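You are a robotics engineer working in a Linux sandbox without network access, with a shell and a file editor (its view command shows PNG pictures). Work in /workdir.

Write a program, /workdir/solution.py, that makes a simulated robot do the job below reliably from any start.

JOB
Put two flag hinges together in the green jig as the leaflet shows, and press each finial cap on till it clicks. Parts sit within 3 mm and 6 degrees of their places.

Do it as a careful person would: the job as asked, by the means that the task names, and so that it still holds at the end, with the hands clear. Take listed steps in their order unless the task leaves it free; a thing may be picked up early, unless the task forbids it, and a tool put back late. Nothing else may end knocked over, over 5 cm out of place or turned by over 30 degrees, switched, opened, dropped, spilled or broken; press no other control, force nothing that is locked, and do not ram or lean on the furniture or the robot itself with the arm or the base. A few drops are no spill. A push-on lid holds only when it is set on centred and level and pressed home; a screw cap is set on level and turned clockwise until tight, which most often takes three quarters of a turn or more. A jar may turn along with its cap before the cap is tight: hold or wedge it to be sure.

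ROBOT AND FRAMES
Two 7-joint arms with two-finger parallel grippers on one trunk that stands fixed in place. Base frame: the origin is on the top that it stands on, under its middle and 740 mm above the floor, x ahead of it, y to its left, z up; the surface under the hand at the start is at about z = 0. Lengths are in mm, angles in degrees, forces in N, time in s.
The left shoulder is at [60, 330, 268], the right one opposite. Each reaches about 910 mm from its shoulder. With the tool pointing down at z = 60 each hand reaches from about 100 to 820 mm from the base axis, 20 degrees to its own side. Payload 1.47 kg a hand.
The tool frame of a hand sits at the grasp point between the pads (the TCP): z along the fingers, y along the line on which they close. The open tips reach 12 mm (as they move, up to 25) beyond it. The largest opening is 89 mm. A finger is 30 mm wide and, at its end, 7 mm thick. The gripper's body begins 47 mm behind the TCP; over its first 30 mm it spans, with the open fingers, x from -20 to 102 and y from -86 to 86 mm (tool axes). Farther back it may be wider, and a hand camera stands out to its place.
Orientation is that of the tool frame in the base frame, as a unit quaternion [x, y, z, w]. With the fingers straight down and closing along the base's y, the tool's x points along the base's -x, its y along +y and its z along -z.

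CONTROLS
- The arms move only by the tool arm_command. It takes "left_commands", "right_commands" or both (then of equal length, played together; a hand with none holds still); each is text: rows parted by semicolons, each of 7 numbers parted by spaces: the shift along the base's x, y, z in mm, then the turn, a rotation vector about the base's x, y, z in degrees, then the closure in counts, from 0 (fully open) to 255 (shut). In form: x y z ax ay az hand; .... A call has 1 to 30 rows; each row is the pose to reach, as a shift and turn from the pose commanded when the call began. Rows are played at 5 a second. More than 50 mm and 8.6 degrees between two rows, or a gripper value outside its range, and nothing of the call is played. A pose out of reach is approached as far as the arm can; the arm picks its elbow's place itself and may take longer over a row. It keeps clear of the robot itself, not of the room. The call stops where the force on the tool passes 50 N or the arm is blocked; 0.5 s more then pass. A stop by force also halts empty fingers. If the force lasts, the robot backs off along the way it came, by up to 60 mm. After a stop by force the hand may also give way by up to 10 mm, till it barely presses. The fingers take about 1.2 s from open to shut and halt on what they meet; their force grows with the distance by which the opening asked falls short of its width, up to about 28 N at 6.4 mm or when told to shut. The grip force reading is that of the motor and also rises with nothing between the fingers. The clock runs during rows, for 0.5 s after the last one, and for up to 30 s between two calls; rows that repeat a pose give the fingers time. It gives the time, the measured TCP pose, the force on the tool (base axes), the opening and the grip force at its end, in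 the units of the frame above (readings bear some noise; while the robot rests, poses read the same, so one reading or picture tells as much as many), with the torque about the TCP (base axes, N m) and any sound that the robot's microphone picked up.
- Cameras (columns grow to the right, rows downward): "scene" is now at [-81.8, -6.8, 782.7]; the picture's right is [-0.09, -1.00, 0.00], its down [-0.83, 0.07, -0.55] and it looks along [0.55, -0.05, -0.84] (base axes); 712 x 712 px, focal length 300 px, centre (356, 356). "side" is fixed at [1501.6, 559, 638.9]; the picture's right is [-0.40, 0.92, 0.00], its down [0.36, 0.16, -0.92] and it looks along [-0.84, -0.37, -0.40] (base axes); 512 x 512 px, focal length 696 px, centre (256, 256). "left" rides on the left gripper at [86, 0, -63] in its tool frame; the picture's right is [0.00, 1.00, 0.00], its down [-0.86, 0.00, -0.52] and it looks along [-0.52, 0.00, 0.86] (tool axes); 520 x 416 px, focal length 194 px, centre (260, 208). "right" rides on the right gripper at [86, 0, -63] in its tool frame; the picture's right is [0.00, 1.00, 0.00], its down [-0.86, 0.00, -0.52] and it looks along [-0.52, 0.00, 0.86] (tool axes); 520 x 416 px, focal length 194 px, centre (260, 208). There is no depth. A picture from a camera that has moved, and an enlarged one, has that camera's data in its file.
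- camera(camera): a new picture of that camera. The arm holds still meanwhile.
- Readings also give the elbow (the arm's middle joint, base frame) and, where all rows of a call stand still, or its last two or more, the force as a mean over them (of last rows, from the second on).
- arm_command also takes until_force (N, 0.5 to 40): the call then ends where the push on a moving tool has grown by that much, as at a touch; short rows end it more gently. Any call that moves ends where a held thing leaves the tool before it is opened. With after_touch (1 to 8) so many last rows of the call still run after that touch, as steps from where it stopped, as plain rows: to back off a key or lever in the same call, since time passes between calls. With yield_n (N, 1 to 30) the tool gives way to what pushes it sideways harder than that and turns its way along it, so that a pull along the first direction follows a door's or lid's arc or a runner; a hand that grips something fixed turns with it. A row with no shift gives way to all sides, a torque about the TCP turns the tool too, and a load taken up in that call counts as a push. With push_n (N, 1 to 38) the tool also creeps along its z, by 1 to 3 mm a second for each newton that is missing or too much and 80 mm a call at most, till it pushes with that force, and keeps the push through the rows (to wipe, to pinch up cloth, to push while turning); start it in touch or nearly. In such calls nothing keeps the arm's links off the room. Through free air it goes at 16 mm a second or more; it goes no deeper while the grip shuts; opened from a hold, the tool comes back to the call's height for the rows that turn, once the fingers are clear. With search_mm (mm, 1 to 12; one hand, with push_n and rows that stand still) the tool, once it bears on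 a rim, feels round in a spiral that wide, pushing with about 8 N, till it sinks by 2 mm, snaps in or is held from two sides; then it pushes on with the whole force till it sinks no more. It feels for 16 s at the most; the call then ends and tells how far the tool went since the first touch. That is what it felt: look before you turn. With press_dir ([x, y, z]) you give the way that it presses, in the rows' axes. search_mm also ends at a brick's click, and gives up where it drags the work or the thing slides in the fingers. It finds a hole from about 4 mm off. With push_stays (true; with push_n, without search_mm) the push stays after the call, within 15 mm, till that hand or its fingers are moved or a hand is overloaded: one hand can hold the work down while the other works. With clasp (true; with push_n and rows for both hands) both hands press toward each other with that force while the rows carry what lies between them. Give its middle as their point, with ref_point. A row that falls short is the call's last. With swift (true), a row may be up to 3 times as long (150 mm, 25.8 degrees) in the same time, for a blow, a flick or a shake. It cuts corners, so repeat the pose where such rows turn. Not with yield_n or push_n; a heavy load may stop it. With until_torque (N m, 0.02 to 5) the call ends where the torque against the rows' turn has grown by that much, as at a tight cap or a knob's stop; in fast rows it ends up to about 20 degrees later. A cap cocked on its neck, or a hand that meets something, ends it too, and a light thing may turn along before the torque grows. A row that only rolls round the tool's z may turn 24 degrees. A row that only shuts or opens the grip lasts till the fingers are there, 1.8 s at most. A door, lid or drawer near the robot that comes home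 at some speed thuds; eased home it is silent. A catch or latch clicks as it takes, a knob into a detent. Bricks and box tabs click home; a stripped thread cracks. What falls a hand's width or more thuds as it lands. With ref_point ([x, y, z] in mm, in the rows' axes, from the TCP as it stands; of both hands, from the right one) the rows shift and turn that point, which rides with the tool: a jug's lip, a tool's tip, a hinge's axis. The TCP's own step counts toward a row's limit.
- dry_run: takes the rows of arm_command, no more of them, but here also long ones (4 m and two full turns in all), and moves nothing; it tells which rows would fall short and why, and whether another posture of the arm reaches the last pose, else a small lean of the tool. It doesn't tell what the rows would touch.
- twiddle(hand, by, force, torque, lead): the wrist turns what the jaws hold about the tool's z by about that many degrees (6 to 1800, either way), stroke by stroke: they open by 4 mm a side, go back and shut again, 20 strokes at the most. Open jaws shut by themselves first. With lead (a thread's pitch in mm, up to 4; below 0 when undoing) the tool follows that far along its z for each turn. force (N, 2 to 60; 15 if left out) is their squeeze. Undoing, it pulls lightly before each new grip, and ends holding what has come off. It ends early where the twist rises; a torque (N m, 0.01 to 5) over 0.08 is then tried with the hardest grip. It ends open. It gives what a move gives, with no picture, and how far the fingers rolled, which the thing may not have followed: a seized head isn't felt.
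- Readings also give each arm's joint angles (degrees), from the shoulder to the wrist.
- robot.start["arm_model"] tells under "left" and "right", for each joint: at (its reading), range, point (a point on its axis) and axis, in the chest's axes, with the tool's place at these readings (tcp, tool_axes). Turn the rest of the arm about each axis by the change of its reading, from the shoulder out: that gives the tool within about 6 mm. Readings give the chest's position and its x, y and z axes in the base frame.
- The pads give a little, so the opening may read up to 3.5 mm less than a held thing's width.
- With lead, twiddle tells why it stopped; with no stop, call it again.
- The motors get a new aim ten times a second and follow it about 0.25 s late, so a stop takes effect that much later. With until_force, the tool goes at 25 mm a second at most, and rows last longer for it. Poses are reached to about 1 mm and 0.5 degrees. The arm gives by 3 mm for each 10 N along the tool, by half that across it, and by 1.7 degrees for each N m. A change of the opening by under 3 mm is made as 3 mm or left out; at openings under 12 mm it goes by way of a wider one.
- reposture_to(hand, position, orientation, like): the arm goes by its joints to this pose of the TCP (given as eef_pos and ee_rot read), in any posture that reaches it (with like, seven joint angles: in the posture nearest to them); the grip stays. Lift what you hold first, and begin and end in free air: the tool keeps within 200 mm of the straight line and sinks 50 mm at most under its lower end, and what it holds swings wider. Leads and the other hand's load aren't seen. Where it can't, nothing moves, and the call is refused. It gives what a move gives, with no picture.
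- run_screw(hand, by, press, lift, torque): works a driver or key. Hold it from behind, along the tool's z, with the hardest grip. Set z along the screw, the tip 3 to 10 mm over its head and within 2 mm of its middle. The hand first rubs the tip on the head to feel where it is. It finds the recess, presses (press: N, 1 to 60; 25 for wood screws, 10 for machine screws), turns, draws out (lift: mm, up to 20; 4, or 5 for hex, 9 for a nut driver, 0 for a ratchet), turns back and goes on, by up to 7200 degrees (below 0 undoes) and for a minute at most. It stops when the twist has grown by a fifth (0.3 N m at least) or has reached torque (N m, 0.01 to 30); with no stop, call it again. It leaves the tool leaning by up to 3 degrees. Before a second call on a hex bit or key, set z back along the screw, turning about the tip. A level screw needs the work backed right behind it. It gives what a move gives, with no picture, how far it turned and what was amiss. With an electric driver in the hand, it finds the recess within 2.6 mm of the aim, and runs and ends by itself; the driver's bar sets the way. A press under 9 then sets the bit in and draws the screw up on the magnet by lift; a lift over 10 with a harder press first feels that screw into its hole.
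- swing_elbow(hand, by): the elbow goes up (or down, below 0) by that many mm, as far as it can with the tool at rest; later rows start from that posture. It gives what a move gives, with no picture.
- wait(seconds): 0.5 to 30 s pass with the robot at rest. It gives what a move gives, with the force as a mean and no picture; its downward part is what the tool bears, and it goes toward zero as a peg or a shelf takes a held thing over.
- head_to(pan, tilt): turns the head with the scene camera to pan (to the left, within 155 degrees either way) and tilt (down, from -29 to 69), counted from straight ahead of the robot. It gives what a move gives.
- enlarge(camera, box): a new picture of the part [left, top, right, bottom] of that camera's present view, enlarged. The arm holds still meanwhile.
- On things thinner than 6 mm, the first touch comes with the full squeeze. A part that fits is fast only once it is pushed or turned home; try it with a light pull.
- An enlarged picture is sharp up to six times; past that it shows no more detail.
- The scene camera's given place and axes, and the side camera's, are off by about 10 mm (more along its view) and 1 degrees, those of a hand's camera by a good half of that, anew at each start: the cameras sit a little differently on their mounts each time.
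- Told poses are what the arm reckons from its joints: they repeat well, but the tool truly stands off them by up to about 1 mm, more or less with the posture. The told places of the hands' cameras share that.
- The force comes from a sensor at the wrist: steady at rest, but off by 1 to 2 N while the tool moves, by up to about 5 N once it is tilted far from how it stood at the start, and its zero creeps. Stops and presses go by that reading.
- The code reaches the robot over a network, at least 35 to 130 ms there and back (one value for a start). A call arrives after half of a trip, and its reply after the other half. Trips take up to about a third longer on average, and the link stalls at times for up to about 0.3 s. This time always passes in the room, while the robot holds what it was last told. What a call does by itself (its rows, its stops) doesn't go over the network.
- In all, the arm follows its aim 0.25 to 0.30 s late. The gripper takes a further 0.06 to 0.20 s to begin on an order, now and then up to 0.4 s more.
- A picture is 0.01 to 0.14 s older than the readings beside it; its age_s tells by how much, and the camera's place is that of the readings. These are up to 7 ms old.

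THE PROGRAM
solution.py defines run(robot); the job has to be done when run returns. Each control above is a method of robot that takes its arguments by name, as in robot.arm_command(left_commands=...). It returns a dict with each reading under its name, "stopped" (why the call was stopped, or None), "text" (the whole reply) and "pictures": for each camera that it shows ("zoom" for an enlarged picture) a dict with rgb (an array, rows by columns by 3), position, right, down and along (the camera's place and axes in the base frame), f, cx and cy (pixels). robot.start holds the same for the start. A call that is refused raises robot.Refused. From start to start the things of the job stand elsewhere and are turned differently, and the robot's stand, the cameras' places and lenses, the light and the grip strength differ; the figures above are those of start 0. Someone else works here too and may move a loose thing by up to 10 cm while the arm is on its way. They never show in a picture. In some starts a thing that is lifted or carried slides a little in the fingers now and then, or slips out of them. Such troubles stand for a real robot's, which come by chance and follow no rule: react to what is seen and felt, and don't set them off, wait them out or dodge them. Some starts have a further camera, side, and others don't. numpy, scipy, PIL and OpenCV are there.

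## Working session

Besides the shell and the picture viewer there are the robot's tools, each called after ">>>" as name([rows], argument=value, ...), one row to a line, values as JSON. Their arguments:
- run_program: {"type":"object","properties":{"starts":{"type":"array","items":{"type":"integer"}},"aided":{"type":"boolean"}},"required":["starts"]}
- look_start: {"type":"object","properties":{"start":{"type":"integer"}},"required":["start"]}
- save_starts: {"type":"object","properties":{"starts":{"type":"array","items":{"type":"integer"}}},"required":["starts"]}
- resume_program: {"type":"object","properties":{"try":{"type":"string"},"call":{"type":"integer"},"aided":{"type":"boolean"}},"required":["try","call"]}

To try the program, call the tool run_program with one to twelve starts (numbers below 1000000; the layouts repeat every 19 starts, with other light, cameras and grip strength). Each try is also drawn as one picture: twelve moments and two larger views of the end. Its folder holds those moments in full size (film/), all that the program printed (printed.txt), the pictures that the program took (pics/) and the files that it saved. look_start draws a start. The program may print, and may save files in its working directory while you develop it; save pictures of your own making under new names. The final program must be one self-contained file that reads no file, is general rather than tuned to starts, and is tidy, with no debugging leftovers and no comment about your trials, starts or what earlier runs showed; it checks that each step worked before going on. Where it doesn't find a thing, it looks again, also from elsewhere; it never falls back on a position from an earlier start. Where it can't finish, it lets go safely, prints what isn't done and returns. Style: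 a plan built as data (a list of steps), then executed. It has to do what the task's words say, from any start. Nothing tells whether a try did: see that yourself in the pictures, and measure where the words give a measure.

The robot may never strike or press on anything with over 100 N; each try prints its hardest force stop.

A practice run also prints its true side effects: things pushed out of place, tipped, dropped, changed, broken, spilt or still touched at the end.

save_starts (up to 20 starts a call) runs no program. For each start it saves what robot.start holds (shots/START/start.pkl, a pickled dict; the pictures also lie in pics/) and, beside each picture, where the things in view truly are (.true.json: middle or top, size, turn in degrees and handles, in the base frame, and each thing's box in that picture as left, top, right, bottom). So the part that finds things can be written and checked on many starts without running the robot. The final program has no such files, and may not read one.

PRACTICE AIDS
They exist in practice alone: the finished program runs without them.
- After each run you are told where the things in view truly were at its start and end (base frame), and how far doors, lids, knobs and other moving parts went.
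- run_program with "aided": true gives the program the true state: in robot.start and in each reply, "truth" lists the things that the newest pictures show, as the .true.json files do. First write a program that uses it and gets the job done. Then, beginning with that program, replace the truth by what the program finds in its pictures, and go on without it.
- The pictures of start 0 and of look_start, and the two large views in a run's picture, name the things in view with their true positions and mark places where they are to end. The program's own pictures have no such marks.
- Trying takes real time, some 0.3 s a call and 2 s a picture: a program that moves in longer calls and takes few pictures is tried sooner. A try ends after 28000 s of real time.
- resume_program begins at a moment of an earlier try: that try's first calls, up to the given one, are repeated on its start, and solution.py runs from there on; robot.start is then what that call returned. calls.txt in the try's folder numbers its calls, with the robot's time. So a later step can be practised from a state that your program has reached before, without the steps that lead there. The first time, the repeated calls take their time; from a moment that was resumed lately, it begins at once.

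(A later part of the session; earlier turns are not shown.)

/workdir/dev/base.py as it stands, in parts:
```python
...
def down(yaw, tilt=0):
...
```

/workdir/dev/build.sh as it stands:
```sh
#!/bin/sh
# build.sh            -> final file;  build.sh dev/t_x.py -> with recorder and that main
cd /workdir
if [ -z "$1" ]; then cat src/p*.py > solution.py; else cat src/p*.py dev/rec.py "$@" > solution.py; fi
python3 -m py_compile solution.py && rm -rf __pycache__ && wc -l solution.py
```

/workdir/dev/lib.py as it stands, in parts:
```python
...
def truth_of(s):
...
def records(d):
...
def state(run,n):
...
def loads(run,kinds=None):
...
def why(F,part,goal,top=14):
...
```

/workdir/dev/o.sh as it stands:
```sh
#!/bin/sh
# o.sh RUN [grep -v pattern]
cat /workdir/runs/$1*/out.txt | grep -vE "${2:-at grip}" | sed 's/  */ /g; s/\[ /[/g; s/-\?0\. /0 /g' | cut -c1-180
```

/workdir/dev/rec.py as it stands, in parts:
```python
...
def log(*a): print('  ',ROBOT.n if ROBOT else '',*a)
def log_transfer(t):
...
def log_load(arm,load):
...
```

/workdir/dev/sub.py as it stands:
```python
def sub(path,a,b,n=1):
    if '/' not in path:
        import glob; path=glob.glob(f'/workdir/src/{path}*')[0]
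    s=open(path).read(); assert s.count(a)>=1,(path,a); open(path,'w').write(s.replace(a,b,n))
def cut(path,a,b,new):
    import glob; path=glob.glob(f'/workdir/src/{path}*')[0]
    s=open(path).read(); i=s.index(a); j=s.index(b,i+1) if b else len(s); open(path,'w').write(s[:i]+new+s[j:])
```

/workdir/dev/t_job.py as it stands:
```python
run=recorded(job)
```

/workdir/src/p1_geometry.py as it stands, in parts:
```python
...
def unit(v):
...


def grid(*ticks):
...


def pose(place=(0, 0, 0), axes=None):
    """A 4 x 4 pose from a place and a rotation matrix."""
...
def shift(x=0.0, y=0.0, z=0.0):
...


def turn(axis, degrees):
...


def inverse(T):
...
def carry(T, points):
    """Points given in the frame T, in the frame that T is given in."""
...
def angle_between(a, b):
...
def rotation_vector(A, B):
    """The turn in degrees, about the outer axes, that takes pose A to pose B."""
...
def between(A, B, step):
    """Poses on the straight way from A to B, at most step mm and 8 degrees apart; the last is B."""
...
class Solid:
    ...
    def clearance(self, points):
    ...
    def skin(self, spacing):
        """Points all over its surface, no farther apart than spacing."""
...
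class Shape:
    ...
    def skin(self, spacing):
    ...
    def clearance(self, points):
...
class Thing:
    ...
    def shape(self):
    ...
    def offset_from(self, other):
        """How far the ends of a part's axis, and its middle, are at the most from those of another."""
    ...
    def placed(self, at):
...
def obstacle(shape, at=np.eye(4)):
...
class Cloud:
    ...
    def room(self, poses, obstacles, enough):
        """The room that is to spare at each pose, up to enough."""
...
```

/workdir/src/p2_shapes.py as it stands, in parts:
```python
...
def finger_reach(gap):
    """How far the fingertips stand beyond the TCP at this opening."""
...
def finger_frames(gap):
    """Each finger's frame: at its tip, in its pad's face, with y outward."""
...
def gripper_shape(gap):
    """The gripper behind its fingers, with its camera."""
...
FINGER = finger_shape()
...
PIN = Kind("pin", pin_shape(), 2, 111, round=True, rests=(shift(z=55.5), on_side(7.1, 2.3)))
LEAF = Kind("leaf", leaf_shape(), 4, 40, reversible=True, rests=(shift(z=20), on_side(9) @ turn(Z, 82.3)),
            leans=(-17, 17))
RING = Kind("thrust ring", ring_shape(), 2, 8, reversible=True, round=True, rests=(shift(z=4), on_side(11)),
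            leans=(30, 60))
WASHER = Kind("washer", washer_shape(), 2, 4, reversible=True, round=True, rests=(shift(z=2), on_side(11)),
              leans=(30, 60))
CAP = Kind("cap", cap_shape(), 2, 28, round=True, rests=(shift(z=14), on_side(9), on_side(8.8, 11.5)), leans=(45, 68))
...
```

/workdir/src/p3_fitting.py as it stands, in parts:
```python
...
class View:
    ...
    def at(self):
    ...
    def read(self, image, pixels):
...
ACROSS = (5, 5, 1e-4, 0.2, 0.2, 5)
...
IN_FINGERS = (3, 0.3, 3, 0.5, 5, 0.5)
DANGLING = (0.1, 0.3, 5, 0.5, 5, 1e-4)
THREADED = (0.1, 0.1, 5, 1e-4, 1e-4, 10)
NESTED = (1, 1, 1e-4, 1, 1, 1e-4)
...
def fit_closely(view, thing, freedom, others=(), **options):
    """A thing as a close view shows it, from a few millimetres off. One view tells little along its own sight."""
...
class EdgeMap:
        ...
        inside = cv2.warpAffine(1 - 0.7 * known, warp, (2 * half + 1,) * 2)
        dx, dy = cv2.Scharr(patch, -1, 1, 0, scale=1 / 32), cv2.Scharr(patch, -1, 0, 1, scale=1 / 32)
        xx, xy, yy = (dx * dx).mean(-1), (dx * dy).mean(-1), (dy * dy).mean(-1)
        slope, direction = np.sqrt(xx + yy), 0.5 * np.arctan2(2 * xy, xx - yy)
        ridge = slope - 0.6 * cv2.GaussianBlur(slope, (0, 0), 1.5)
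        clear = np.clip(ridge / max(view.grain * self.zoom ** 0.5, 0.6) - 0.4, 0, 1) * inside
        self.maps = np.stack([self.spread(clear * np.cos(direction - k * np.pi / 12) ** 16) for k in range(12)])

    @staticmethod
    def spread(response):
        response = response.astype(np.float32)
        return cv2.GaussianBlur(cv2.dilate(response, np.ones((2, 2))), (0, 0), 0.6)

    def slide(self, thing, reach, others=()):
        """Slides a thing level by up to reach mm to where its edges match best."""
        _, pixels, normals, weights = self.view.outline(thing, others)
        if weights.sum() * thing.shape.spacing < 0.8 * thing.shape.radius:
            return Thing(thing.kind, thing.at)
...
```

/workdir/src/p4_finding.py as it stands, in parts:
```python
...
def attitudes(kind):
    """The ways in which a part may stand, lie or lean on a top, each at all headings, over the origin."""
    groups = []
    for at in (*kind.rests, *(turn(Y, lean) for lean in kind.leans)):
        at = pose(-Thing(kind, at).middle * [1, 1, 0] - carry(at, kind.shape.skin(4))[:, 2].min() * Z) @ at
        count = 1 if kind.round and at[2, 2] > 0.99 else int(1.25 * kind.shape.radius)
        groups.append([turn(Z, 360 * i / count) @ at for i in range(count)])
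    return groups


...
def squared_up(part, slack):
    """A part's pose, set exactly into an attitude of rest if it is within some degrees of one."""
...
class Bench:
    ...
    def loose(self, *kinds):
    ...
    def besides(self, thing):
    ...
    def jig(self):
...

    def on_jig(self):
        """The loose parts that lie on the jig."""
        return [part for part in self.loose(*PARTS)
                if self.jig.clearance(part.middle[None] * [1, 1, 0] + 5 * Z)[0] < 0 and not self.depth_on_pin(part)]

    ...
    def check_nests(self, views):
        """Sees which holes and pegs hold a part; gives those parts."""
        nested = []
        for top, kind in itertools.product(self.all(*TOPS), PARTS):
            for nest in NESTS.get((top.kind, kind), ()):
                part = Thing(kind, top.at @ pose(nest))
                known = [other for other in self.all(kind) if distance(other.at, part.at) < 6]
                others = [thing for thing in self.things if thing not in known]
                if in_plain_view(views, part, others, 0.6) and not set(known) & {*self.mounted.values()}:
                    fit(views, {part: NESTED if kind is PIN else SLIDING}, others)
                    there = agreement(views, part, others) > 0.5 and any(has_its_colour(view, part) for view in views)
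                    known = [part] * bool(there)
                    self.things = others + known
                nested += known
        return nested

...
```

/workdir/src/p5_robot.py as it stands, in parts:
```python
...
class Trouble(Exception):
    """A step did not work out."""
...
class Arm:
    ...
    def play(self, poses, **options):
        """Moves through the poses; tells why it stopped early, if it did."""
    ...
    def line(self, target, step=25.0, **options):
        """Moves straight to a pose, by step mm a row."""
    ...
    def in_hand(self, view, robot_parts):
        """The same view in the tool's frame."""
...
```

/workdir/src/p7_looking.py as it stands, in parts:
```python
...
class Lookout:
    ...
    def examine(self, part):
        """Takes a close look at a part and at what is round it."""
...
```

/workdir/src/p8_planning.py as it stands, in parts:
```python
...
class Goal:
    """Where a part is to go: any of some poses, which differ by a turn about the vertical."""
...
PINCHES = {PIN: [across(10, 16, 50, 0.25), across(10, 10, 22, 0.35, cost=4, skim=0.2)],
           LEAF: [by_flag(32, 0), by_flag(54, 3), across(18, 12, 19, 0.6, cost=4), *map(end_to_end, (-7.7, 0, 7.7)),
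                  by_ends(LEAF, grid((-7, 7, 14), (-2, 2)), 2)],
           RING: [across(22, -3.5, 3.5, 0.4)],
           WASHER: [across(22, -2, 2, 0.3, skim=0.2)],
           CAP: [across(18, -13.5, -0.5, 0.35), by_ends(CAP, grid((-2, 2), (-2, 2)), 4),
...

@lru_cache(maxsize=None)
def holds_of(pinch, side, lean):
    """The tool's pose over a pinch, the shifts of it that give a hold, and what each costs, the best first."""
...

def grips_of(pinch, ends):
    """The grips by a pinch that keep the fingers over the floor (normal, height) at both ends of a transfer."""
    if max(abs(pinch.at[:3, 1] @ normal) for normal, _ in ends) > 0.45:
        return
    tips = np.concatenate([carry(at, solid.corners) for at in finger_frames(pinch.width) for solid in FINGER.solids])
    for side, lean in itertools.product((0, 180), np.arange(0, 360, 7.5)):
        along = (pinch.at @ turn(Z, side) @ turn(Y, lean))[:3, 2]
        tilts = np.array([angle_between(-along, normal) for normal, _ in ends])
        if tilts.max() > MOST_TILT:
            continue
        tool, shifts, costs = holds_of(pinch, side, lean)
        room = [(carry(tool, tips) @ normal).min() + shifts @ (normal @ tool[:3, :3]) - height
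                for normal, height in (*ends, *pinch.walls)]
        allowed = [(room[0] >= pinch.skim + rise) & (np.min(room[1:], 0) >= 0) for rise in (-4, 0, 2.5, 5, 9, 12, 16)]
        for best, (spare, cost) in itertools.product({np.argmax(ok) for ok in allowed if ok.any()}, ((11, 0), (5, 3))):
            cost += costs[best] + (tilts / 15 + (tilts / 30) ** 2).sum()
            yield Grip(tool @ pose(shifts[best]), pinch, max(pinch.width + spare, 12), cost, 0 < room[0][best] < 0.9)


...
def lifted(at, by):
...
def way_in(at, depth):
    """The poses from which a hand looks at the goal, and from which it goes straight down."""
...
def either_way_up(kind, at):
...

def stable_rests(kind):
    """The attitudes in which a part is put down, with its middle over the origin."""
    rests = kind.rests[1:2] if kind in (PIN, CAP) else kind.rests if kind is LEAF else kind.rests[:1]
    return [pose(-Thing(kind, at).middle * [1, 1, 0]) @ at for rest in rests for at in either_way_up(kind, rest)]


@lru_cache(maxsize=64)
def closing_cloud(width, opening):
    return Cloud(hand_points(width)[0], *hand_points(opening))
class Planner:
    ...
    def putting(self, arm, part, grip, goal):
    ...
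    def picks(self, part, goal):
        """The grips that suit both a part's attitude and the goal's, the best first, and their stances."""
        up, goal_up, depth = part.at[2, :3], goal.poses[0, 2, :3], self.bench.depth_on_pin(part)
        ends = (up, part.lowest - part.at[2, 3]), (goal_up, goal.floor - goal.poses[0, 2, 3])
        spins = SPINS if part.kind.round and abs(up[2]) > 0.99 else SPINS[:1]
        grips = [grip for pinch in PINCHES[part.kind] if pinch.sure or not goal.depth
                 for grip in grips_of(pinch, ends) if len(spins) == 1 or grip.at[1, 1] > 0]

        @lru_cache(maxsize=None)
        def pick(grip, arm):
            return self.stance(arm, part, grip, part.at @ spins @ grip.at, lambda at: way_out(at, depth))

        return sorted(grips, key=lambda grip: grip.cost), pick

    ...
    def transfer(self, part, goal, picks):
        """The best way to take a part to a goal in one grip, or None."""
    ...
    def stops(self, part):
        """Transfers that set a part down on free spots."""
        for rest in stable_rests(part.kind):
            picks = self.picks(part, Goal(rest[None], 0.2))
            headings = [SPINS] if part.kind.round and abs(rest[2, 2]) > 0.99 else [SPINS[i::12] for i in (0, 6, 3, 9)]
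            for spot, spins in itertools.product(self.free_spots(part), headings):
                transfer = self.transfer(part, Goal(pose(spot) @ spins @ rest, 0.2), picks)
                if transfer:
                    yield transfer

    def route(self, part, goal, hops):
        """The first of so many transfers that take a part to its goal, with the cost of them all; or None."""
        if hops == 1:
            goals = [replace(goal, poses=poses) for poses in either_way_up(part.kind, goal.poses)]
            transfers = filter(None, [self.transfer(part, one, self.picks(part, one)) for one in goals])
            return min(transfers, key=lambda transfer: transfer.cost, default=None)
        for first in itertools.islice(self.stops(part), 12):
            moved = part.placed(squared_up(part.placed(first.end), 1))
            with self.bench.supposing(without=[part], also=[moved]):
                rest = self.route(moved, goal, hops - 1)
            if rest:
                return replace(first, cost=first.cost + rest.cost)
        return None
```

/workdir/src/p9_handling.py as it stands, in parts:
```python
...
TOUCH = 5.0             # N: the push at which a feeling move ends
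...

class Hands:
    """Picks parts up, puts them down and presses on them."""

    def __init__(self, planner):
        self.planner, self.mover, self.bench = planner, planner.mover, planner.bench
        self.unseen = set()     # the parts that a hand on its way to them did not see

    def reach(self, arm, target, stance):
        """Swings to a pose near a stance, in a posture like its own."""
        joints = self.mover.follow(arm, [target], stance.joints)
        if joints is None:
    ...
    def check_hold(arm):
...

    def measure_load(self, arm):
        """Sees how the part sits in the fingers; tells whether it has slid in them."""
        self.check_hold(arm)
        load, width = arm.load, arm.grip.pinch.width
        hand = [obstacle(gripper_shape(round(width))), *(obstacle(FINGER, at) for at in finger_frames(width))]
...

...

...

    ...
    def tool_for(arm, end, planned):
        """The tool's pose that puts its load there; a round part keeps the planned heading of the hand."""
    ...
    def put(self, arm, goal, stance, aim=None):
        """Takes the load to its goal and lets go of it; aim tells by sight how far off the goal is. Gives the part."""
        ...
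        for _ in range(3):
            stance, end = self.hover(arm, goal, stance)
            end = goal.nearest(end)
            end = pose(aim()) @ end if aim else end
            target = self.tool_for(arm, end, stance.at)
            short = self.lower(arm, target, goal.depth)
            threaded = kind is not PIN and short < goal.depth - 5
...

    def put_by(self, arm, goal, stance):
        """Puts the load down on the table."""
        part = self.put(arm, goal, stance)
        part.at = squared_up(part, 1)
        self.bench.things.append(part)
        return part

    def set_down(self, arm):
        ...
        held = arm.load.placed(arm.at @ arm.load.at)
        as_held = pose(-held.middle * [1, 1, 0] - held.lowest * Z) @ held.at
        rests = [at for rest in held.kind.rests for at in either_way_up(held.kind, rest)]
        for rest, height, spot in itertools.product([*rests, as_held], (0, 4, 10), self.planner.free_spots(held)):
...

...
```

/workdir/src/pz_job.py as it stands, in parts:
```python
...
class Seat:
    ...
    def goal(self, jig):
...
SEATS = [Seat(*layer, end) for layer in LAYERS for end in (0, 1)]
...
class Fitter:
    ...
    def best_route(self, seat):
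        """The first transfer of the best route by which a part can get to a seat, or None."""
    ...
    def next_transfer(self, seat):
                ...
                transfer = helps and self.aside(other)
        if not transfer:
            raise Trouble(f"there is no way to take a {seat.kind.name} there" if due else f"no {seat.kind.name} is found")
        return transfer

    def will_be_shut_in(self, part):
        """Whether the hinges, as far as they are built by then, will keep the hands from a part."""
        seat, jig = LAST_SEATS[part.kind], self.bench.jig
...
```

```bash
cd /workdir && cat > /tmp/ed.py <<'E'
exec(open('/workdir/dev/sub.py').read())
sub('p3','THREADED =','PIVOTING = (3, 0.3, 1e-4, 0.5, 5, 1e-4)\nTHREADED =')
cut('p9','    def measure_load','    @staticmethod\n    def tool_for','''    def measure_load(self, arm, felt):
        """Sees how the part sits in the fingers; tells whether it has slid in them."""
        self.check_hold(arm)
        load, width = arm.load, arm.grip.pinch.width
        hand = [obstacle(gripper_shape(round(width))), *(obstacle(FINGER, at) for at in finger_frames(width))]
        view = arm.in_hand(arm.view(carry(arm.at, load.middle), load.shape.radius + 14), hand)
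        pads = (finger_reach(width) - 7) * Z
        log_load(arm, load)
        seen = held_pin(view, load, pads, felt) if load.kind is PIN else held_part(view, load, pads, -arm.at[2, :3])
        log("SLID" if seen.offset_from(load) > 2.5 else "load", seen.middle - load.middle, rotation_vector(load.at, seen.at), "%.2f" % seen.score, "gap", arm.gap)
        if seen.score < 0.35:
            return False
        arm.load = seen
        return seen.offset_from(load) > 2.5

    def hover(self, arm, goal, stance, felt=False):
        """Brings the load before its goal; gives the stance that takes it there as it now sits in the fingers."""
        end = stance.at @ arm.load.at
        self.reach(arm, way_in(stance.at, goal.depth)[0], stance)
        if self.measure_load(arm, felt):
            stance = self.planner.putting(arm, arm.load, replace(arm.grip, at=inverse(arm.load.at)), goal)
            if not stance:
                raise Trouble(f"the {arm.load.kind.name} has slid too far in the fingers")
            end = stance.at @ arm.load.at
            self.reach(arm, way_in(stance.at, goal.depth)[0], stance)
            self.measure_load(arm, felt)
        return stance, end

    def sound(self, arm, goal, stance):
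        """Feels on the jig's top, beside the socket, how far a pin reaches down from the fingers."""
        start, beside = arm.aim, pose(21 * self.bench.jig.at[:3, 1] + goal.depth * Z)
        spot = beside @ self.tool_for(arm, goal.poses[0], stance.at)
        arm.line(lifted(spot, 25), 15)
        way = between(arm.aim, lifted(spot, 6), 5) + between(lifted(spot, 6), lifted(spot, -9), 1)
        if arm.play(way, until_force=TOUCH):
            log("SOUND" if abs(spot[2, 3] - arm.at[2, 3]) > 2.5 else "sound", arm.at[2, 3] - spot[2, 3])
            arm.load.at = arm.load.at @ shift(z=spot[2, 3] - arm.at[2, 3])
        arm.play(between(arm.aim, lifted(spot, 25), 10) + between(lifted(spot, 25), start, 15))

''')
sub('p9','''

class Hands:''','''

def pivoted(load, pads, angle):
    return pose(pads) @ turn(Y, angle) @ pose(-pads) @ load.at


def held_part(view, load, pads, down):
    """How a part is seen to sit between the pads; it may have swung about them and slid down."""
    def merit(guess):
        along_sight = (guess.middle - load.middle) @ unit(load.middle - view.eye)
        return guess.score - 0.01 * guess.offset_from(load) - 0.04 * abs(along_sight)

    seen = max(fit_closely(view, load, ACROSS), fit_closely(view, load, IN_FINGERS), key=merit)
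    if seen.score > 0.6 and seen.offset_from(load) < 1.8:
        return seen
    guesses = [load.placed(pose(slide * down * [1, 0, 1]) @ pivoted(load, pads, angle))
               for slide, angle in grid((0, 4, 8), np.arange(-36, 37, 12))]
    return max(seen, *(fit_closely(view, guess, IN_FINGERS) for guess in guesses), key=merit)


def held_pin(view, pin, pads, felt):
    """The same for a pin. A shift across the pads looks like one along its axis, unless its reach has been felt."""
    way, freedom = (X, PIVOTING) if felt else (Z, DANGLING)
    guesses = [pin.placed(pivoted(pin, pads, angle) @ pose(slide * way))
               for slide, angle in grid(np.arange(-9, 7, 3), np.arange(-25, 26, 5))]
    return max((fit_closely(view, guess, freedom, axes=guess.at[:3, :3], pivot=pads) for guess in guesses),
               key=lambda seen: seen.score - 0.004 * seen.offset_from(pin))


class Hands:''')
sub('p9','''            stance, end = self.hover(arm, goal, stance)
''','''            stance, end = self.hover(arm, goal, stance)
            if kind is PIN and goal.depth:
                self.sound(arm, goal, stance)
                stance, end = self.hover(arm, goal, stance, felt=True)
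''')
sub('p4','''                    known = [part] * bool(there)
''','''                    known = [part.placed(squared_up(part, 10))] * bool(there)
''')
E
python3 /tmp/ed.py; sh dev/build.sh dev/t_job.py
cat > dev/e_x.py <<'E'
exec(open('/workdir/dev/lib.py').read())
ims=[];E=[]
for r in sorted(glob.glob('/workdir/runs/02[67]_*')):
  for n,v,t,c,x,tool in loads(r.split('/')[-1],['pin']):
    if c is None: continue
    pads=(finger_reach(10)-7)*Z
    t.at=t.at@shift(z=(c-t.middle)@t.at[:3,2])
    b=held_pin(v,t,pads,True); e=b.middle-c; dt=angle_between((tool@b.at)[:3,2],Z)-x.get('tilt'); E.append([*e,dt])
    if abs(e).max()>1.2 or abs(dt)>1.5: print(r[-10:],n,'off plan',c-t.middle,'err',e,'tilt',angle_between((tool@b.at)[:3,2],Z).round(1),x.get('tilt'),'s %.2f'%b.score)
print(len(E),np.mean(E,0),np.std(E,0))
for s in range(0,38,3): print([t.get('tilt') for t in truth_of(s) if 'pin' in t['name'] and 'board' not in t['name']],end=' ')
E
python3 dev/e_x.py
```

```text
2630 solution.py
27_start11 287 off plan [-0.25 -0.74  1.87] err [ 0.09  0.68 -1.57] tilt 94.7 95 s 0.65
27_start11 315 off plan [ 0.    0.88 -0.  ] err [-0.84 -0.94  1.  ] tilt 2.0 0 s 0.71
27_start12 194 off plan [ 5.14  0.37 -1.38] err [-1.95 -0.34  0.39] tilt 1.2 2 s 0.72
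27_start12 204 off plan [ 3.33  0.51 -0.6 ] err [ 1.49 -0.51 -2.16] tilt 6.5 9 s 0.77
27_start12 206 off plan [ 0.33  0.54 -0.09] err [ 0.38 -0.5  -1.15] tilt 4.3 6 s 0.77
27_start12 214 off plan [ 2.85  0.12 -1.02] err [ 2.29 -0.14 -1.32] tilt 6.4 10 s 0.75
27_start12 226 off plan [ 2.08 -0.33 -0.85] err [ 3.6   0.36 -2.39] tilt 4.0 10 s 0.71
27_start12 228 off plan [ 4.41 -0.02 -2.65] err [-3.01  0.1   1.64] tilt 3.9 1 s 0.66
027_start6 194 off plan [ 0.81 -0.37  0.  ] err [ 1.4   0.24 -0.04] tilt 0.9 1 s 0.83
40 [-0.29  0.07 -0.18 -0.28] [1.08 0.42 0.69 1.37]
[0, 0] [0, 0] [0, 0] [0, 0] [0, 0] [0, 0] [0, 0] [0, 0] [0, 0] [0, 0] [0, 0] [0, 0] [0, 0] 
```

```bash
cd /workdir && cat > /tmp/ed.py <<'E'
exec(open('/workdir/dev/sub.py').read())
sub('p9','load.shape.radius + 14), hand)','1.3 * load.shape.radius + 8), hand)')
sub('p8','''def grips_of(pinch, ends):
    """The grips by a pinch that keep the fingers over the floor (normal, height) at both ends of a transfer."""
''','''def grips_of(pinch, ends, asides):
    """The grips by a pinch that keep the fingers over the floor (normal, height) at both ends of a transfer.

    They hold the part at various depths, and at least as far from the middle of the pads as the asides tell.
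    """
''')
sub('p8','''        allowed = [(room[0] >= pinch.skim + rise) & (np.min(room[1:], 0) >= 0) for rise in (-4, 0, 2.5, 5, 9, 12, 16)]
''','''        allowed = [(room[0] >= pinch.skim + rise) & (np.min(room[1:], 0) >= 0) & (shifts[:, 0] * aside >= aside ** 2)
                   for rise, aside in itertools.product((-4, 0, 2.5, 5, 9, 12, 16), asides)]
''')
sub('p8','''        grips = [grip for pinch in PINCHES[part.kind] if pinch.sure or not goal.depth
                 for grip in grips_of(pinch, ends) if''','''        asides = (0, -8, 8, -12, 12) if len(spins) == 1 and self.bench.is_hemmed_in(part) else (0,)
        grips = [grip for pinch in PINCHES[part.kind] if pinch.sure or not goal.depth
                 for grip in grips_of(pinch, ends, asides) if''')
sub('p4','''    def on_jig(self):''','''    def is_hemmed_in(self, part):
        """Whether something that stands higher than a part's underside is close beside it."""
        points = carry(part.at, part.shape.skin(8))[:, None] + grid((-12, 0, 12), (-12, 0, 12), (3,))
        return clearance(points, self.besides(part), 1).min() < 0

    def on_jig(self):''')
E
python3 /tmp/ed.py; sh dev/build.sh dev/t_job.py
cat > dev/e_x.py <<'E'
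exec(open('/workdir/dev/lib.py').read())
F=state('027_start12',340)
p=F.bench.loose(RING)[0]
why(F,p,SEATS[5].goal(F.bench.jig))
why(F,p,Goal(stable_rests(RING)[0][None],0.2))
why(F,p,Goal((shift(z=9)@turn(Y,30))[None],0.2))
why(F,p,Goal(p.at[None],0.2))
t0=time.time(); t=F.best_route(SEATS[5]); print(time.time()-t0); t and log_transfer(t)
print([x for x in truth_of(12) if 'ring' in x['name']][1])
E
python3 dev/e_x.py
```

```text
2640 solution.py
[((22, 'no posture'), 24), ((22, 'pin board12'), 284), ((22, 'sweep'), 24), ((22, 'table'), 132)]
[((22, 'no posture'), 32), ((22, 'sweep'), 36), ((22, 'table'), 84)]
[((22, 'OK right'), 14), ((22, 'no posture'), 48), ((22, 'pin board12'), 472), ((22, 'sweep'), 34), ((22, 'table'), 128)]
[((22, 'OK right'), 14), ((22, 'no posture'), 56), ((22, 'pin board12'), 862), ((22, 'sweep'), 42), ((22, 'table'), 152), ((22, 'washer17'), 10)]
8.102171659469604
{'name': 'red thrust ring', 'centre': [67.0, 157.0, 11.0], 'size': [22.0, 22.0, 8.0], 'yaw': -5.0, 'tilt': 64, 'foot_top_z': [-3.0, 25.0]}
```

```bash
cd /workdir && cat > /tmp/ed.py <<'E'
exec(open('/workdir/dev/sub.py').read())
cut('p8','def stable_rests','@lru_cache(maxsize=64)\ndef closing_cloud','''def over_origin(kind, at):
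    """The pose in this attitude with the part's middle over the origin and its lowest point on the table."""
    part = Thing(kind, at)
    return pose(-part.middle * [1, 1, 0] - part.lowest * Z) @ at


def put_down_as(part):
    """The attitudes in which to put a part down; a small one at last also tipped, so that it settles by itself."""
    kind, up = part.kind, part.at[2, :3]
    rests = kind.rests[1:2] if kind in (PIN, CAP) else kind.rests if kind is LEAF else kind.rests[:1]
    rests = [at for rest in rests for at in either_way_up(kind, rest)]
    tipped = [at @ turn(np.cross(up, at[2, :3]), 30) for at in rests if angle_between(up, at[2, :3]) > 25]
    return [over_origin(kind, at) for at in rests + tipped * (kind in (RING, WASHER, CAP))]


def settled(part):
    """A part as it comes to rest when it is let go on the table."""
    flat = part.placed(squared_up(part, 35))
    return flat.placed(lifted(flat.at, -flat.lowest))


''')
sub('p8','for rest in stable_rests(part.kind):','for rest in put_down_as(part):')
sub('p8','moved = part.placed(squared_up(part.placed(first.end), 1))','moved = settled(part.placed(first.end))')
sub('p9','''        part = self.put(arm, goal, stance)
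        part.at = squared_up(part, 1)
''','''        part = settled(self.put(arm, goal, stance))
''')
sub('p9','''        as_held = pose(-held.middle * [1, 1, 0] - held.lowest * Z) @ held.at
''','''        as_held = over_origin(held.kind, held.at)
''')
sub('pz','''        if not transfer:
            raise Trouble(f"there is no way to take a {seat.kind.name} there" if due else f"no {seat.kind.name} is found")
        return transfer
''','''        if not transfer:
            for part in due:
                self.lookout.examine(part)
            raise Trouble(f"no {seat.kind.name} " + ("can be taken there" if due else "is found"))
        return transfer
''')
sub('p4','''        at = pose(-Thing(kind, at).middle * [1, 1, 0] - carry(at, kind.shape.skin(4))[:, 2].min() * Z) @ at
''','''        at = over_origin(kind, at)
''')
s=open('/workdir/src/p8_planning.py').read(); i=s.index('def over_origin'); j=s.index('def put_down_as'); f=s[i:j]
open('/workdir/src/p8_planning.py','w').write(s[:i]+s[j:])
sub('p4','@lru_cache(maxsize=None)\ndef attitudes',f+'@lru_cache(maxsize=None)\ndef attitudes')
E
python3 /tmp/ed.py; sh dev/build.sh dev/t_job.py
cat > dev/e_x.py <<'E'
exec(open('/workdir/dev/lib.py').read())
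F=state('027_start12',340)
t0=time.time(); t=F.best_route(SEATS[5]); print(time.time()-t0); t and log_transfer(t)
E
python3 dev/e_x.py; sed -n '153,161p' runs/027_start12/cmds.txt | cut -c1-260; sh dev/o.sh 027_start6 | grep -B6 -A12 "TROUBLE the fingers met" | head -40
```

```text
2656 solution.py
15.170236110687256
    transfer right thrust ring [ 68.8 157.6  11.3] tilt 60 s3.4 w 22 33 hold [-12.     0.    19.06] tilts 15 45 cost 28.5 to [ 313. -103.    9.] cpu 16
153 422.5 arm_ r 1 0.00 0.00 0.00 0.00 0.00 0.00 195  -> [12.5, -597.9, 445.7] F [0.2, 0.2, -0.1] gap 20.5 0.1   
154 425.6 repo l 1   -> [354.4, 448.1, 306.2] F [-0.2, 0.4, -0.4] gap 88.8 0.1 dq 0  
155 428.6 repo l 1   -> [13.7, 597.6, 446.4] F [0.2, 0.4, -0.3] gap 88.8 0.1 dq 5  
156 431.8 repo r 1   -> [361.2, -531.2, 309.9] F [0.2, -0.4, 0.0] gap 20.5 0.0 dq 1  
157 434.1 repo r 1   -> [295.6, -75.3, 196.4] F [0.3, -0.5, 0.2] gap 20.5 0.1 dq 4  
158 435.5 repo r 1   -> [265.5, 56.8, 195.8] F [0.4, -0.1, 0.3] gap 20.5 0.1 dq 9  
159 436.7 repo r 1   -> [229.4, 122.0, 196.8] F [0.2, 0.1, 0.1] gap 20.5 0.0 dq 2  
160 439.9 arm_ r 4  -49.06 60.22 0.25 4.70 -1.63 5.95 195 {'until_force': 8} -> [194.5, 165.3, 196.4] F [0.3, -0.2, 0.1] gap 20.5 0.1   
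161 441.6 repo r 1   -> [243.0, 108.7, 157.1] F [0.1, -0.4, 0.1] gap 20.5 0.0 dq 1  
 335 lowered 0.2 of 53
 338 check [0.2 -0.1 0.1] [-0.1 -0.1 0.1] 0.96
== 338 put the upper leaf of hinge 2 in its place 893.7
 338 transfer left leaf [156.6 -261.8 5.8] tilt 90 s15.7 w 64.8 75.8 hold [2.8 -23.4 14.4] tilts -22 -22 cost 50.0 to [273. 22. 9.] cpu 638
 346 sight [-0.3 1. 0 ] [0 0 -0.2] 0.89
 348 sight [-0.1 0.1 -0.1] [0.2 0.2 0 ] 0.84
 351 TROUBLE the fingers met something on their way to the leaf
 357 examined leaf [156.5 -261.6 5.8] tilt 90 s12.0 True
Trying to put the upper leaf of hinge 2 in its place: the fingers met something on their way to the leaf.
== 357 put the upper leaf of hinge 2 in its place 938.9
 357 transfer left leaf [156.5 -261.6 5.8] tilt 90 s12.0 w 64.8 75.8 hold [-2.2 23.4 15.8] tilts 30 30 cost 44.8 to [273. 22. 9.] cpu 665
 361 sight [-0.2 -0.1 0 ] [0 0 0.2] 0.96
 363 sight [0 0 -0.] [0 0 0.2] 0.95
 366 skim True 1.2565354489984557 [-0.2 0.3 0.5]
 374 SLID [-0.7 -0.2 2.8] [0.5 0.7 0.6] 0.76 gap 64.8
 376 load [0 0 0.] [0 0 0.3] 0.78 gap 64.8
 378 lowered -0.7 of 0
 380 transfer left leaf [272.9 45.7 5.9] tilt 90 s0.0 w 64.8 75.8 hold [2.2 -23.4 15.8] tilts -30 60 cost 28.5 to [289. 29. 20.] cpu 668
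 383 sight [0.1 -0.3 0.1] [-0.2 0.6 0 ] 0.73
```

```bash
cd /workdir && sed -n '347,351p' runs/027_start6/cmds.txt | cut -c1-420; python3 - <<'E'
exec(open('/workdir/dev/lib.py').read())
for run,N in (('027_start6',350),('027_start12',160)):
    n=0
    for r in list(records('/workdir/runs/'+run))[1:]:
        if isinstance(r[2],str): continue
        n+=1
        if n==N: print(r[2]['text'][-900:]); print({k for k in r[2]})
E
```

```text
347 924.6 arm_ l 3  2.04 -21.88 -55.43 0.00 0.00 -0.18 38 {'until_force': 5.0} -> [154.3, -242.5, 60.9] F [0.0, 0.2, 0.1] gap 75.2 0.0   
348 enlarge {'camera': 'left', 'box': [174, 157, 334, 285]}
349 926.2 arm_ l 8  1.28 -13.35 -32.44 0.24 0.17 -0.04 38 {'until_force': 5.0} -> [155.3, -247.4, 48.8] F [-0.1, 0.0, 0.2] gap 75.2 0.1   
350 927.5 arm_ l 19  0.79 -10.55 -25.50 0.45 0.04 -0.10 38 {'until_force': 5.0} -> [155.2, -247.5, 47.6] F [-0.2, 0.2, 0.2] gap 75.2 0.1   
351 929.2 arm_ l 5  -2.61 26.67 68.19 0.21 -0.13 0.12 38  -> [151.6, -221.4, 115.8] F [-0.1, -0.1, 0.2] gap 75.2 0.1   
```

```bash
cd /workdir && sed -n 49,58p dev/lib.py; python3 - <<'E'
import pickle
for run,N in (('027_start6',350),('027_start12',160)):
    f=open(f'/workdir/runs/{run}/rec.pkl','rb'); pickle.load(f); n=0
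    while n<N:
        r=pickle.load(f); n+= not isinstance(r[2],str)
    print(r[2]['text'][:1300].replace('\n',' | '))
E
```

```text
def records(d):
    f=open(d+'/rec.pkl','rb'); start=pickle.load(f); R=[]
    while True:
        try: R.append(pickle.load(f))
        except EOFError: return start,R
def unslim(r): return {**r,'pictures':{k:{**p,'rgb':cv2.imdecode(p['rgb'],1)} for k,p in r.get('pictures',{}).items()}}
class Fake:
    class Refused(Exception): pass
    def __init__(s,start): s.start=start
def views_of(d,want=None):
time_s: 927.5 | left_eef_pos: [155.2, -247.5, 47.6] | left_ee_rot: [0.658, 0.727, -0.133, 0.145] | left_contact_force: [-0.2, 0.2, 0.2] | left_moment: [-0.04, -0.05, 0.01] | left_finger_gap: 75.2 | left_gripper_force: 0.1 | left_joint angles: [47.9, 32.5, 29.6, 119.0, -47.3, 13.8, -149.3] | left_elbow: [172.0, 166.9, 490.1] | left hand out of reach, approached as far as the arm can: row 3 (row 3: the arm would meet the robot's body; short by 4.0 mm and 0.0 degrees) | right_eef_pos: [12.6, -597.6, 445.9] | right_ee_rot: [0.996, -0.086, 0.0, -0.001] | right_contact_force: [0.5, 0.2, -0.2] | right_moment: [-0.02, 0.07, -0.02] | right_finger_gap: 14.1 | right_gripper_force: 0.1 | right_joint angles: [-94.8, -34.0, -3.0, 111.0, -1.7, 103.1, -87.8] | right_elbow: [67.1, -210.2, 540.1] | left joints allow a turn about the tool's z of: [40.0, 0.0] | chest position: [-0.1, -0.2, 268.0] | chest axes: [[1.0, 0.0, 0.0], [0.0, 1.0, 0.0], [0.0, 0.0, 1.0]] | head pan, tilt: [-19.3, 59.9]
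time_s: 439.9 | left_eef_pos: [13.5, 597.6, 446.3] | left_ee_rot: [0.996, 0.088, -0.001, 0.001] | left_contact_force: [0.1, 0.2, -0.3] | left_moment: [-0.03, 0.01, 0.0] | left_finger_gap: 88.8 | left_gripper_force: 0.0 | left_joint angles: [-94.8, -34.0, -2.8, 110.9, -1.7, 103.2, -87.5] | left_elbow: [68.2, 209.9, 540.0] | right_eef_pos: [194.5, 165.3, 196.4] | right_ee_rot: [0.231, 0.963, 0.016, -0.136] | right_contact_force: [0.3, -0.2, 0.1] | right_moment: [0.03, 0.04, 0.0] | right_finger_gap: 20.5 | right_gripper_force: 0.1 | right_joint angles: [58.8, 10.2, 10.5, 111.0, 16.0, 60.1, -92.1] | right_elbow: [105.0, -236.9, 547.2] | right hand out of reach, approached as far as the arm can: row 4 (row 4: the arm would meet the other arm; short by 22.0 mm and 2.0 degrees) | right joints allow a turn about the tool's z of: [0.0, -80.0] | chest position: [-0.0, -0.2, 267.9] | chest axes: [[1.0, 0.0, 0.0], [0.0, 1.0, 0.0], [0.0, 0.0, 1.0]] | head pan, tilt: [29.0, 59.3]
```

>>> run_program(starts=[12,13,14,15,16,17,18], aided=true)

```text
start 12: the program ran to its end; ended at 1577 s after 436 calls; force stops 0; side effects: none; picture: runs/028_start12/film.png
truly, at the start (base frame, mm): headed hinge pin middle [153.0, 194.0, 60.0], turned -130.0 degrees; flag leaf middle [480.0, 608.0, 20.0], turned -94.0 degrees; flag leaf middle [491.0, 477.0, 32.0], turned -143.0 degrees; red thrust ring middle [281.0, 423.0, 4.0], turned -70.0 degrees; brass washer middle [88.0, 115.0, 28.0], turned -130.0 degrees; headed hinge pin middle [121.0, 155.0, 60.0], turned -130.0 degrees; flag leaf middle [601.0, 612.0, 20.0], turned 114.0 degrees; flag leaf middle [638.0, 432.0, 20.0], turned -143.0 degrees; red thrust ring middle [67.0, 157.0, 11.0], turned -5.0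 degrees; brass washer middle [57.0, 78.0, 28.0], turned -130.0 degrees; black finial cap middle [417.0, 207.0, 9.0], turned 166.0 degrees; black finial cap middle [181.0, -48.0, 9.0], turned -20.0 degrees; flag hinge pair leaflet middle [567.0, 145.0, 133.0], turned -129.0 degrees; wooden leaf board middle [515.0, 504.0, 13.0], turned -129.0 degrees; wooden pin board middle [134.0, 116.0, 17.0], turned -130.0 degrees
truly, at the end (base frame, mm): headed hinge pin middle [384.0, 349.0, 64.0], turned 167.0 degrees; flag leaf middle [480.0, 608.0, 20.0], turned -94.0 degrees; flag leaf middle [491.0, 477.0, 32.0], turned -143.0 degrees; red thrust ring middle [281.0, 423.0, 4.0], turned -70.0 degrees; brass washer middle [88.0, 115.0, 28.0], turned -130.0 degrees; headed hinge pin middle [288.0, 253.0, 64.0], turned -127.0 degrees; flag leaf middle [601.0, 612.0, 20.0], turned 114.0 degrees; flag leaf middle [638.0, 432.0, 20.0], turned -143.0 degrees; red thrust ring middle [67.0, 157.0, 11.0], turned -5.0 degrees; brass washer middle [57.0, 78.0, 28.0], turned -130.0 degrees; black finial cap middle [417.0, 207.0, 9.0], turned 166.0 degrees; black finial cap middle [181.0, -48.0, 9.0], turned -20.0 degrees

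start 13: the program ran to its end; ended at 547 s after 227 calls; force stops 0; side effects: none; picture: runs/028_start13/film.png
truly, at the start (base frame, mm): headed hinge pin middle [103.0, 29.0, 60.0], turned -89.0 degrees; flag leaf middle [350.0, 496.0, 20.0], turned 3.0 degrees; flag leaf middle [308.0, 656.0, 20.0], turned -23.0 degrees; red thrust ring middle [318.0, -64.0, 4.0], turned 167.0 degrees; brass washer middle [105.0, -73.0, 28.0], turned -89.0 degrees; headed hinge pin middle [104.0, -21.0, 60.0], turned -89.0 degrees; flag leaf middle [131.0, 564.0, 32.0], turned -116.0 degrees; flag leaf middle [338.0, 438.0, 20.0], turned -77.0 degrees; red thrust ring middle [223.0, 181.0, 21.0], turned 40.0 degrees; brass washer middle [106.0, -121.0, 28.0], turned -89.0 degrees; black finial cap middle [105.0, 154.0, 9.0], turned 66.0 degrees; black finial cap middle [340.0, -150.0, 9.0], turned 7.0 degrees; flag hinge pair leaflet middle [506.0, 265.0, 133.0], turned -91.0 degrees; wooden pin board middle [139.0, -42.0, 17.0], turned -89.0 degrees; wooden leaf board middle [102.0, 515.0, 13.0], turned -106.0 degrees
truly, at the end (base frame, mm): headed hinge pin middle [103.0, 29.0, 60.0], turned -89.0 degrees; flag leaf middle [350.0, 496.0, 20.0], turned 3.0 degrees; flag leaf middle [308.0, 656.0, 20.0], turned -23.0 degrees; red thrust ring middle [318.0, -64.0, 4.0], turned 167.0 degrees; brass washer middle [105.0, -73.0, 28.0], turned -89.0 degrees; headed hinge pin middle [104.0, -21.0, 60.0], turned -89.0 degrees; flag leaf middle [131.0, 564.0, 32.0], turned -116.0 degrees; flag leaf middle [338.0, 438.0, 20.0], turned -77.0 degrees; red thrust ring middle [467.0, -80.0, 4.0], turned 4.0 degrees; brass washer middle [106.0, -121.0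, 28.0], turned -89.0 degrees; black finial cap middle [105.0, 154.0, 9.0], turned 66.0 degrees; black finial cap middle [340.0, -150.0, 9.0], turned 7.0 degrees

start 14: the program ran to its end; ended at 971 s after 481 calls; force stops 0; side effects: none; picture: runs/028_start14/film.png
truly, at the start (base frame, mm): headed hinge pin middle [107.0, 72.0, 60.0], turned -85.0 degrees; flag leaf middle [203.0, 607.0, 32.0], turned 89.0 degrees; flag leaf middle [377.0, 430.0, 20.0], turned -130.0 degrees; red thrust ring middle [370.0, -50.0, 4.0], turned -150.0 degrees; brass washer middle [115.0, -30.0, 28.0], turned -85.0 degrees; headed hinge pin middle [111.0, 22.0, 60.0], turned -85.0 degrees; flag leaf middle [280.0, 721.0, 6.0], turned 119.0 degrees; flag leaf middle [263.0, 571.0, 32.0], turned -50.0 degrees; red thrust ring middle [205.0, 140.0, 4.0], turned 70.0 degrees; brass washer middle [119.0, -78.0, 28.0], turned -85.0 degrees; black finial cap middle [257.0, 196.0, 26.0], turned 38.0 degrees; black finial cap middle [218.0, 195.0, 9.0], turned 20.0 degrees; flag hinge pair leaflet middle [539.0, 263.0, 133.0], turned -89.0 degrees; wooden leaf board middle [229.0, 572.0, 13.0], turned -94.0 degrees; wooden pin board middle [147.0, 3.0, 17.0], turned -85.0 degrees
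truly, at the end (base frame, mm): headed hinge pin middle [275.0, 369.0, 64.0], turned -84.0 degrees; flag leaf middle [275.0, 345.0, 86.0], turned -90.0 degrees; flag leaf middle [274.0, 209.0, 38.0], turned -90.0 degrees; red thrust ring middle [274.0, 233.0, 62.0], turned -89.0 degrees; brass washer middle [275.0, 368.0, 108.0], turned -131.0 degrees; headed hinge pin middle [275.0, 233.0, 64.0], turned -51.0 degrees; flag leaf middle [275.0, 256.0, 86.0], turned 90.0 degrees; flag leaf middle [275.0, 392.0, 38.0], turned 90.0 degrees; red thrust ring middle [275.0, 369.0, 62.0], turned 89.0 degrees; brass washer middle [275.0, 233.0, 108.0], turned -68.0 degrees; black finial cap middle [275.0, 369.0, 125.0], turned -1.0 degrees; black finial cap middle [275.0, 233.0, 125.0], turned -93.0 degrees

start 15: the program ran to its end; ended at 1037 s after 385 calls; force stops 0; side effects: none; picture: runs/028_start15/film.png
truly, at the start (base frame, mm): headed hinge pin middle [214.0, 142.0, 60.0], turned -124.0 degrees; flag leaf middle [724.0, 460.0, 20.0], turned -80.0 degrees; flag leaf middle [337.0, 457.0, 6.0], turned -55.0 degrees; red thrust ring middle [231.0, 59.0, 20.0], turned 58.0 degrees; brass washer middle [157.0, 57.0, 28.0], turned -124.0 degrees; headed hinge pin middle [186.0, 100.0, 60.0], turned -124.0 degrees; flag leaf middle [438.0, 601.0, 26.0], turned 110.0 degrees; flag leaf middle [545.0, 275.0, 20.0], turned 49.0 degrees; red thrust ring middle [201.0, 25.0, 20.0], turned 54.0 degrees; brass washer middle [130.0, 17.0, 28.0], turned -124.0 degrees; black finial cap middle [141.0, -80.0, 9.0], turned 9.0 degrees; black finial cap middle [75.0, 141.0, 9.0], turned 162.0 degrees; wooden leaf board middle [458.0, 498.0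, 13.0], turned -161.0 degrees; wooden pin board middle [203.0, 62.0, 17.0], turned -124.0 degrees; flag hinge pair leaflet middle [591.0, 76.0, 133.0], turned -146.0 degrees
truly, at the end (base frame, mm): headed hinge pin middle [420.0, 314.0, 64.0], turned -19.0 degrees; flag leaf middle [403.0, 297.0, 86.0], turned -135.0 degrees; flag leaf middle [377.0, 402.0, 6.0], turned -59.0 degrees; red thrust ring middle [419.0, 314.0, 62.0], turned 71.0 degrees; brass washer middle [157.0, 57.0, 28.0], turned -124.0 degrees; headed hinge pin middle [323.0, 218.0, 64.0], turned -148.0 degrees; flag leaf middle [307.0, 201.0, 38.0], turned -135.0 degrees; flag leaf middle [436.0, 330.0, 38.0], turned 45.0 degrees; red thrust ring middle [324.0, 218.0, 62.0], turned 32.0 degrees; brass washer middle [130.0, 17.0, 28.0], turned -124.0 degrees; black finial cap middle [141.0, -80.0, 9.0], turned 9.0 degrees; black finial cap middle [75.0, 141.0, 9.0], turned 162.0 degrees

start 16: the program ran to its end; ended at 872 s after 436 calls; force stops 0; side effects: none; picture: runs/028_start16/film.png
truly, at the start (base frame, mm): headed hinge pin middle [160.0, 204.0, 60.0], turned -130.0 degrees; flag leaf middle [491.0, 630.0, 27.0], turned -35.0 degrees; flag leaf middle [651.0, 501.0, 6.0], turned 43.0 degrees; red thrust ring middle [172.0, -5.0, 4.0], turned 37.0 degrees; brass washer middle [95.0, 125.0, 28.0], turned -130.0 degrees; headed hinge pin middle [128.0, 166.0, 60.0], turned -130.0 degrees; flag leaf middle [478.0, 462.0, 32.0], turned -152.0 degrees; flag leaf middle [467.0, 571.0, 20.0], turned -127.0 degrees; red thrust ring middle [91.0, 231.0, 4.0], turned 101.0 degrees; brass washer middle [65.0, 88.0, 28.0], turned -130.0 degrees; black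 finial cap middle [256.0, 31.0, 9.0], turned -22.0 degrees; black finial cap middle [287.0, 71.0, 9.0], turned 29.0 degrees; wooden leaf board middle [538.0, 532.0, 13.0], turned -125.0 degrees; flag hinge pair leaflet middle [526.0, 65.0, 133.0], turned -142.0 degrees; wooden pin board middle [141.0, 126.0, 17.0], turned -130.0 degrees
truly, at the end (base frame, mm): headed hinge pin middle [385.0, 348.0, 64.0], turned -163.0 degrees; flag leaf middle [368.0, 332.0, 86.0], turned -135.0 degrees; flag leaf middle [305.0, 269.0, 86.0], turned 45.0 degrees; red thrust ring middle [288.0, 253.0, 62.0], turned 19.0 degrees; headed hinge pin middle [288.0, 253.0, 64.0], turned -159.0 degrees; flag leaf middle [402.0, 365.0, 38.0], turned 45.0 degrees; flag leaf middle [272.0, 236.0, 38.0], turned -135.0 degrees; red thrust ring middle [385.0, 349.0, 62.0], turned 47.0 degrees; brass washer middle [288.0, 253.0, 108.0], turned -130.0 degrees; black finial cap middle [385.0, 348.0, 125.0], turned 114.0 degrees; black finial cap middle [288.0, 253.0, 125.0], turned -80.0 degrees

start 17: the program ran to its end; ended at 1356 s after 635 calls; force stops 0; side effects: none; picture: runs/028_start17/film.png
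truly, at the start (base frame, mm): headed hinge pin middle [609.0, 359.0, 60.0], turned 36.0 degrees; flag leaf middle [114.0, 72.0, 20.0], turned 145.0 degrees; flag leaf middle [92.0, -58.0, 20.0], turned 45.0 degrees; red thrust ring middle [788.0, 347.0, 4.0], turned -65.0 degrees; brass washer middle [691.0, 419.0, 28.0], turned 36.0 degrees; headed hinge pin middle [649.0, 388.0, 60.0], turned 36.0 degrees; flag leaf middle [256.0, -140.0, 20.0], turned 22.0 degrees; flag leaf middle [213.0, 108.0, 6.0], turned -129.0 degrees; red thrust ring middle [517.0, 337.0, 4.0], turned -99.0 degrees; brass washer middle [730.0, 447.0, 28.0], turned 36.0 degrees; black finial cap middle [638.0, 264.0, 9.0], turned 23.0 degrees; black finial cap middle [493.0, 482.0, 9.0], turned 83.0 degrees; flag hinge pair leaflet middle [331.0, 472.0, 133.0], turned 52.0 degrees; wooden pin board middle [646.0, 429.0, 17.0], turned 36.0 degrees; wooden leaf board middle [251.0, 14.0, 13.0], turned 48.0 degrees
truly, at the end (base frame, mm): headed hinge pin middle [394.0, 146.0, 64.0], turned -30.0 degrees; flag leaf middle [474.0, 226.0, 86.0], turned -136.0 degrees; flag leaf middle [378.0, 130.0, 38.0], turned -135.0 degrees; red thrust ring middle [394.0, 146.0, 62.0], turned -93.0 degrees; brass washer middle [491.0, 242.0, 108.0], turned -112.0 degrees; headed hinge pin middle [491.0, 242.0, 64.0], turned 47.0 degrees; flag leaf middle [507.0, 259.0, 38.0], turned 45.0 degrees; flag leaf middle [411.0, 163.0, 86.0], turned 45.0 degrees; red thrust ring middle [491.0, 242.0, 62.0], turned -52.0 degrees; brass washer middle [394.0, 146.0, 108.0], turned 50.0 degrees; black finial cap middle [491.0, 242.0, 125.0], turned -164.0 degrees; black finial cap middle [394.0, 146.0, 125.0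], turned 96.0 degrees; flag hinge pair leaflet middle [328.0, 528.0, 133.0], turned 41.0 degrees

start 18: the program ran to its end; ended at 505 s after 175 calls; force stops 0; side effects: none; picture: runs/028_start18/film.png
truly, at the start (base frame, mm): headed hinge pin middle [239.0, 42.0, 60.0], turned -91.0 degrees; flag leaf middle [183.0, 325.0, 20.0], turned 87.0 degrees; flag leaf middle [128.0, 588.0, 20.0], turned 99.0 degrees; red thrust ring middle [323.0, 293.0, 4.0], turned 119.0 degrees; brass washer middle [238.0, -60.0, 28.0], turned -91.0 degrees; headed hinge pin middle [239.0, -8.0, 60.0], turned -91.0 degrees; flag leaf middle [278.0, 662.0, 20.0], turned -19.0 degrees; flag leaf middle [306.0, 421.0, 32.0], turned 92.0 degrees; red thrust ring middle [268.0, -70.0, 20.0], turned 42.0 degrees; brass washer middle [237.0, -108.0, 28.0], turned -91.0 degrees; black finial cap middle [323.0, 214.0, 9.0], turned 162.0 degrees; black finial cap middle [103.0, 93.0, 9.0], turned 90.0 degrees; flag hinge pair leaflet middle [507.0, 201.0, 133.0], turned -96.0 degrees; wooden leaf board middle [272.0, 515.0, 13.0], turned -103.0 degrees; wooden pin board middle [273.0, -30.0, 17.0], turned -91.0 degrees
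truly, at the end (base frame, mm): headed hinge pin middle [239.0, 42.0, 60.0], turned -91.0 degrees; flag leaf middle [183.0, 325.0, 20.0], turned 87.0 degrees; flag leaf middle [128.0, 588.0, 20.0], turned 99.0 degrees; red thrust ring middle [323.0, 293.0, 4.0], turned 119.0 degrees; brass washer middle [238.0, -60.0, 28.0], turned -91.0 degrees; headed hinge pin middle [239.0, -8.0, 60.0], turned -91.0 degrees; flag leaf middle [278.0, 662.0, 20.0], turned -19.0 degrees; flag leaf middle [306.0, 421.0, 32.0], turned 92.0 degrees; red thrust ring middle [268.0, -70.0, 20.0], turned 42.0 degrees; brass washer middle [237.0, -108.0, 28.0], turned -91.0 degrees; black finial cap middle [323.0, 214.0, 9.0], turned 162.0 degrees; black finial cap middle [103.0, 93.0, 9.0], turned 90.0 degrees
```

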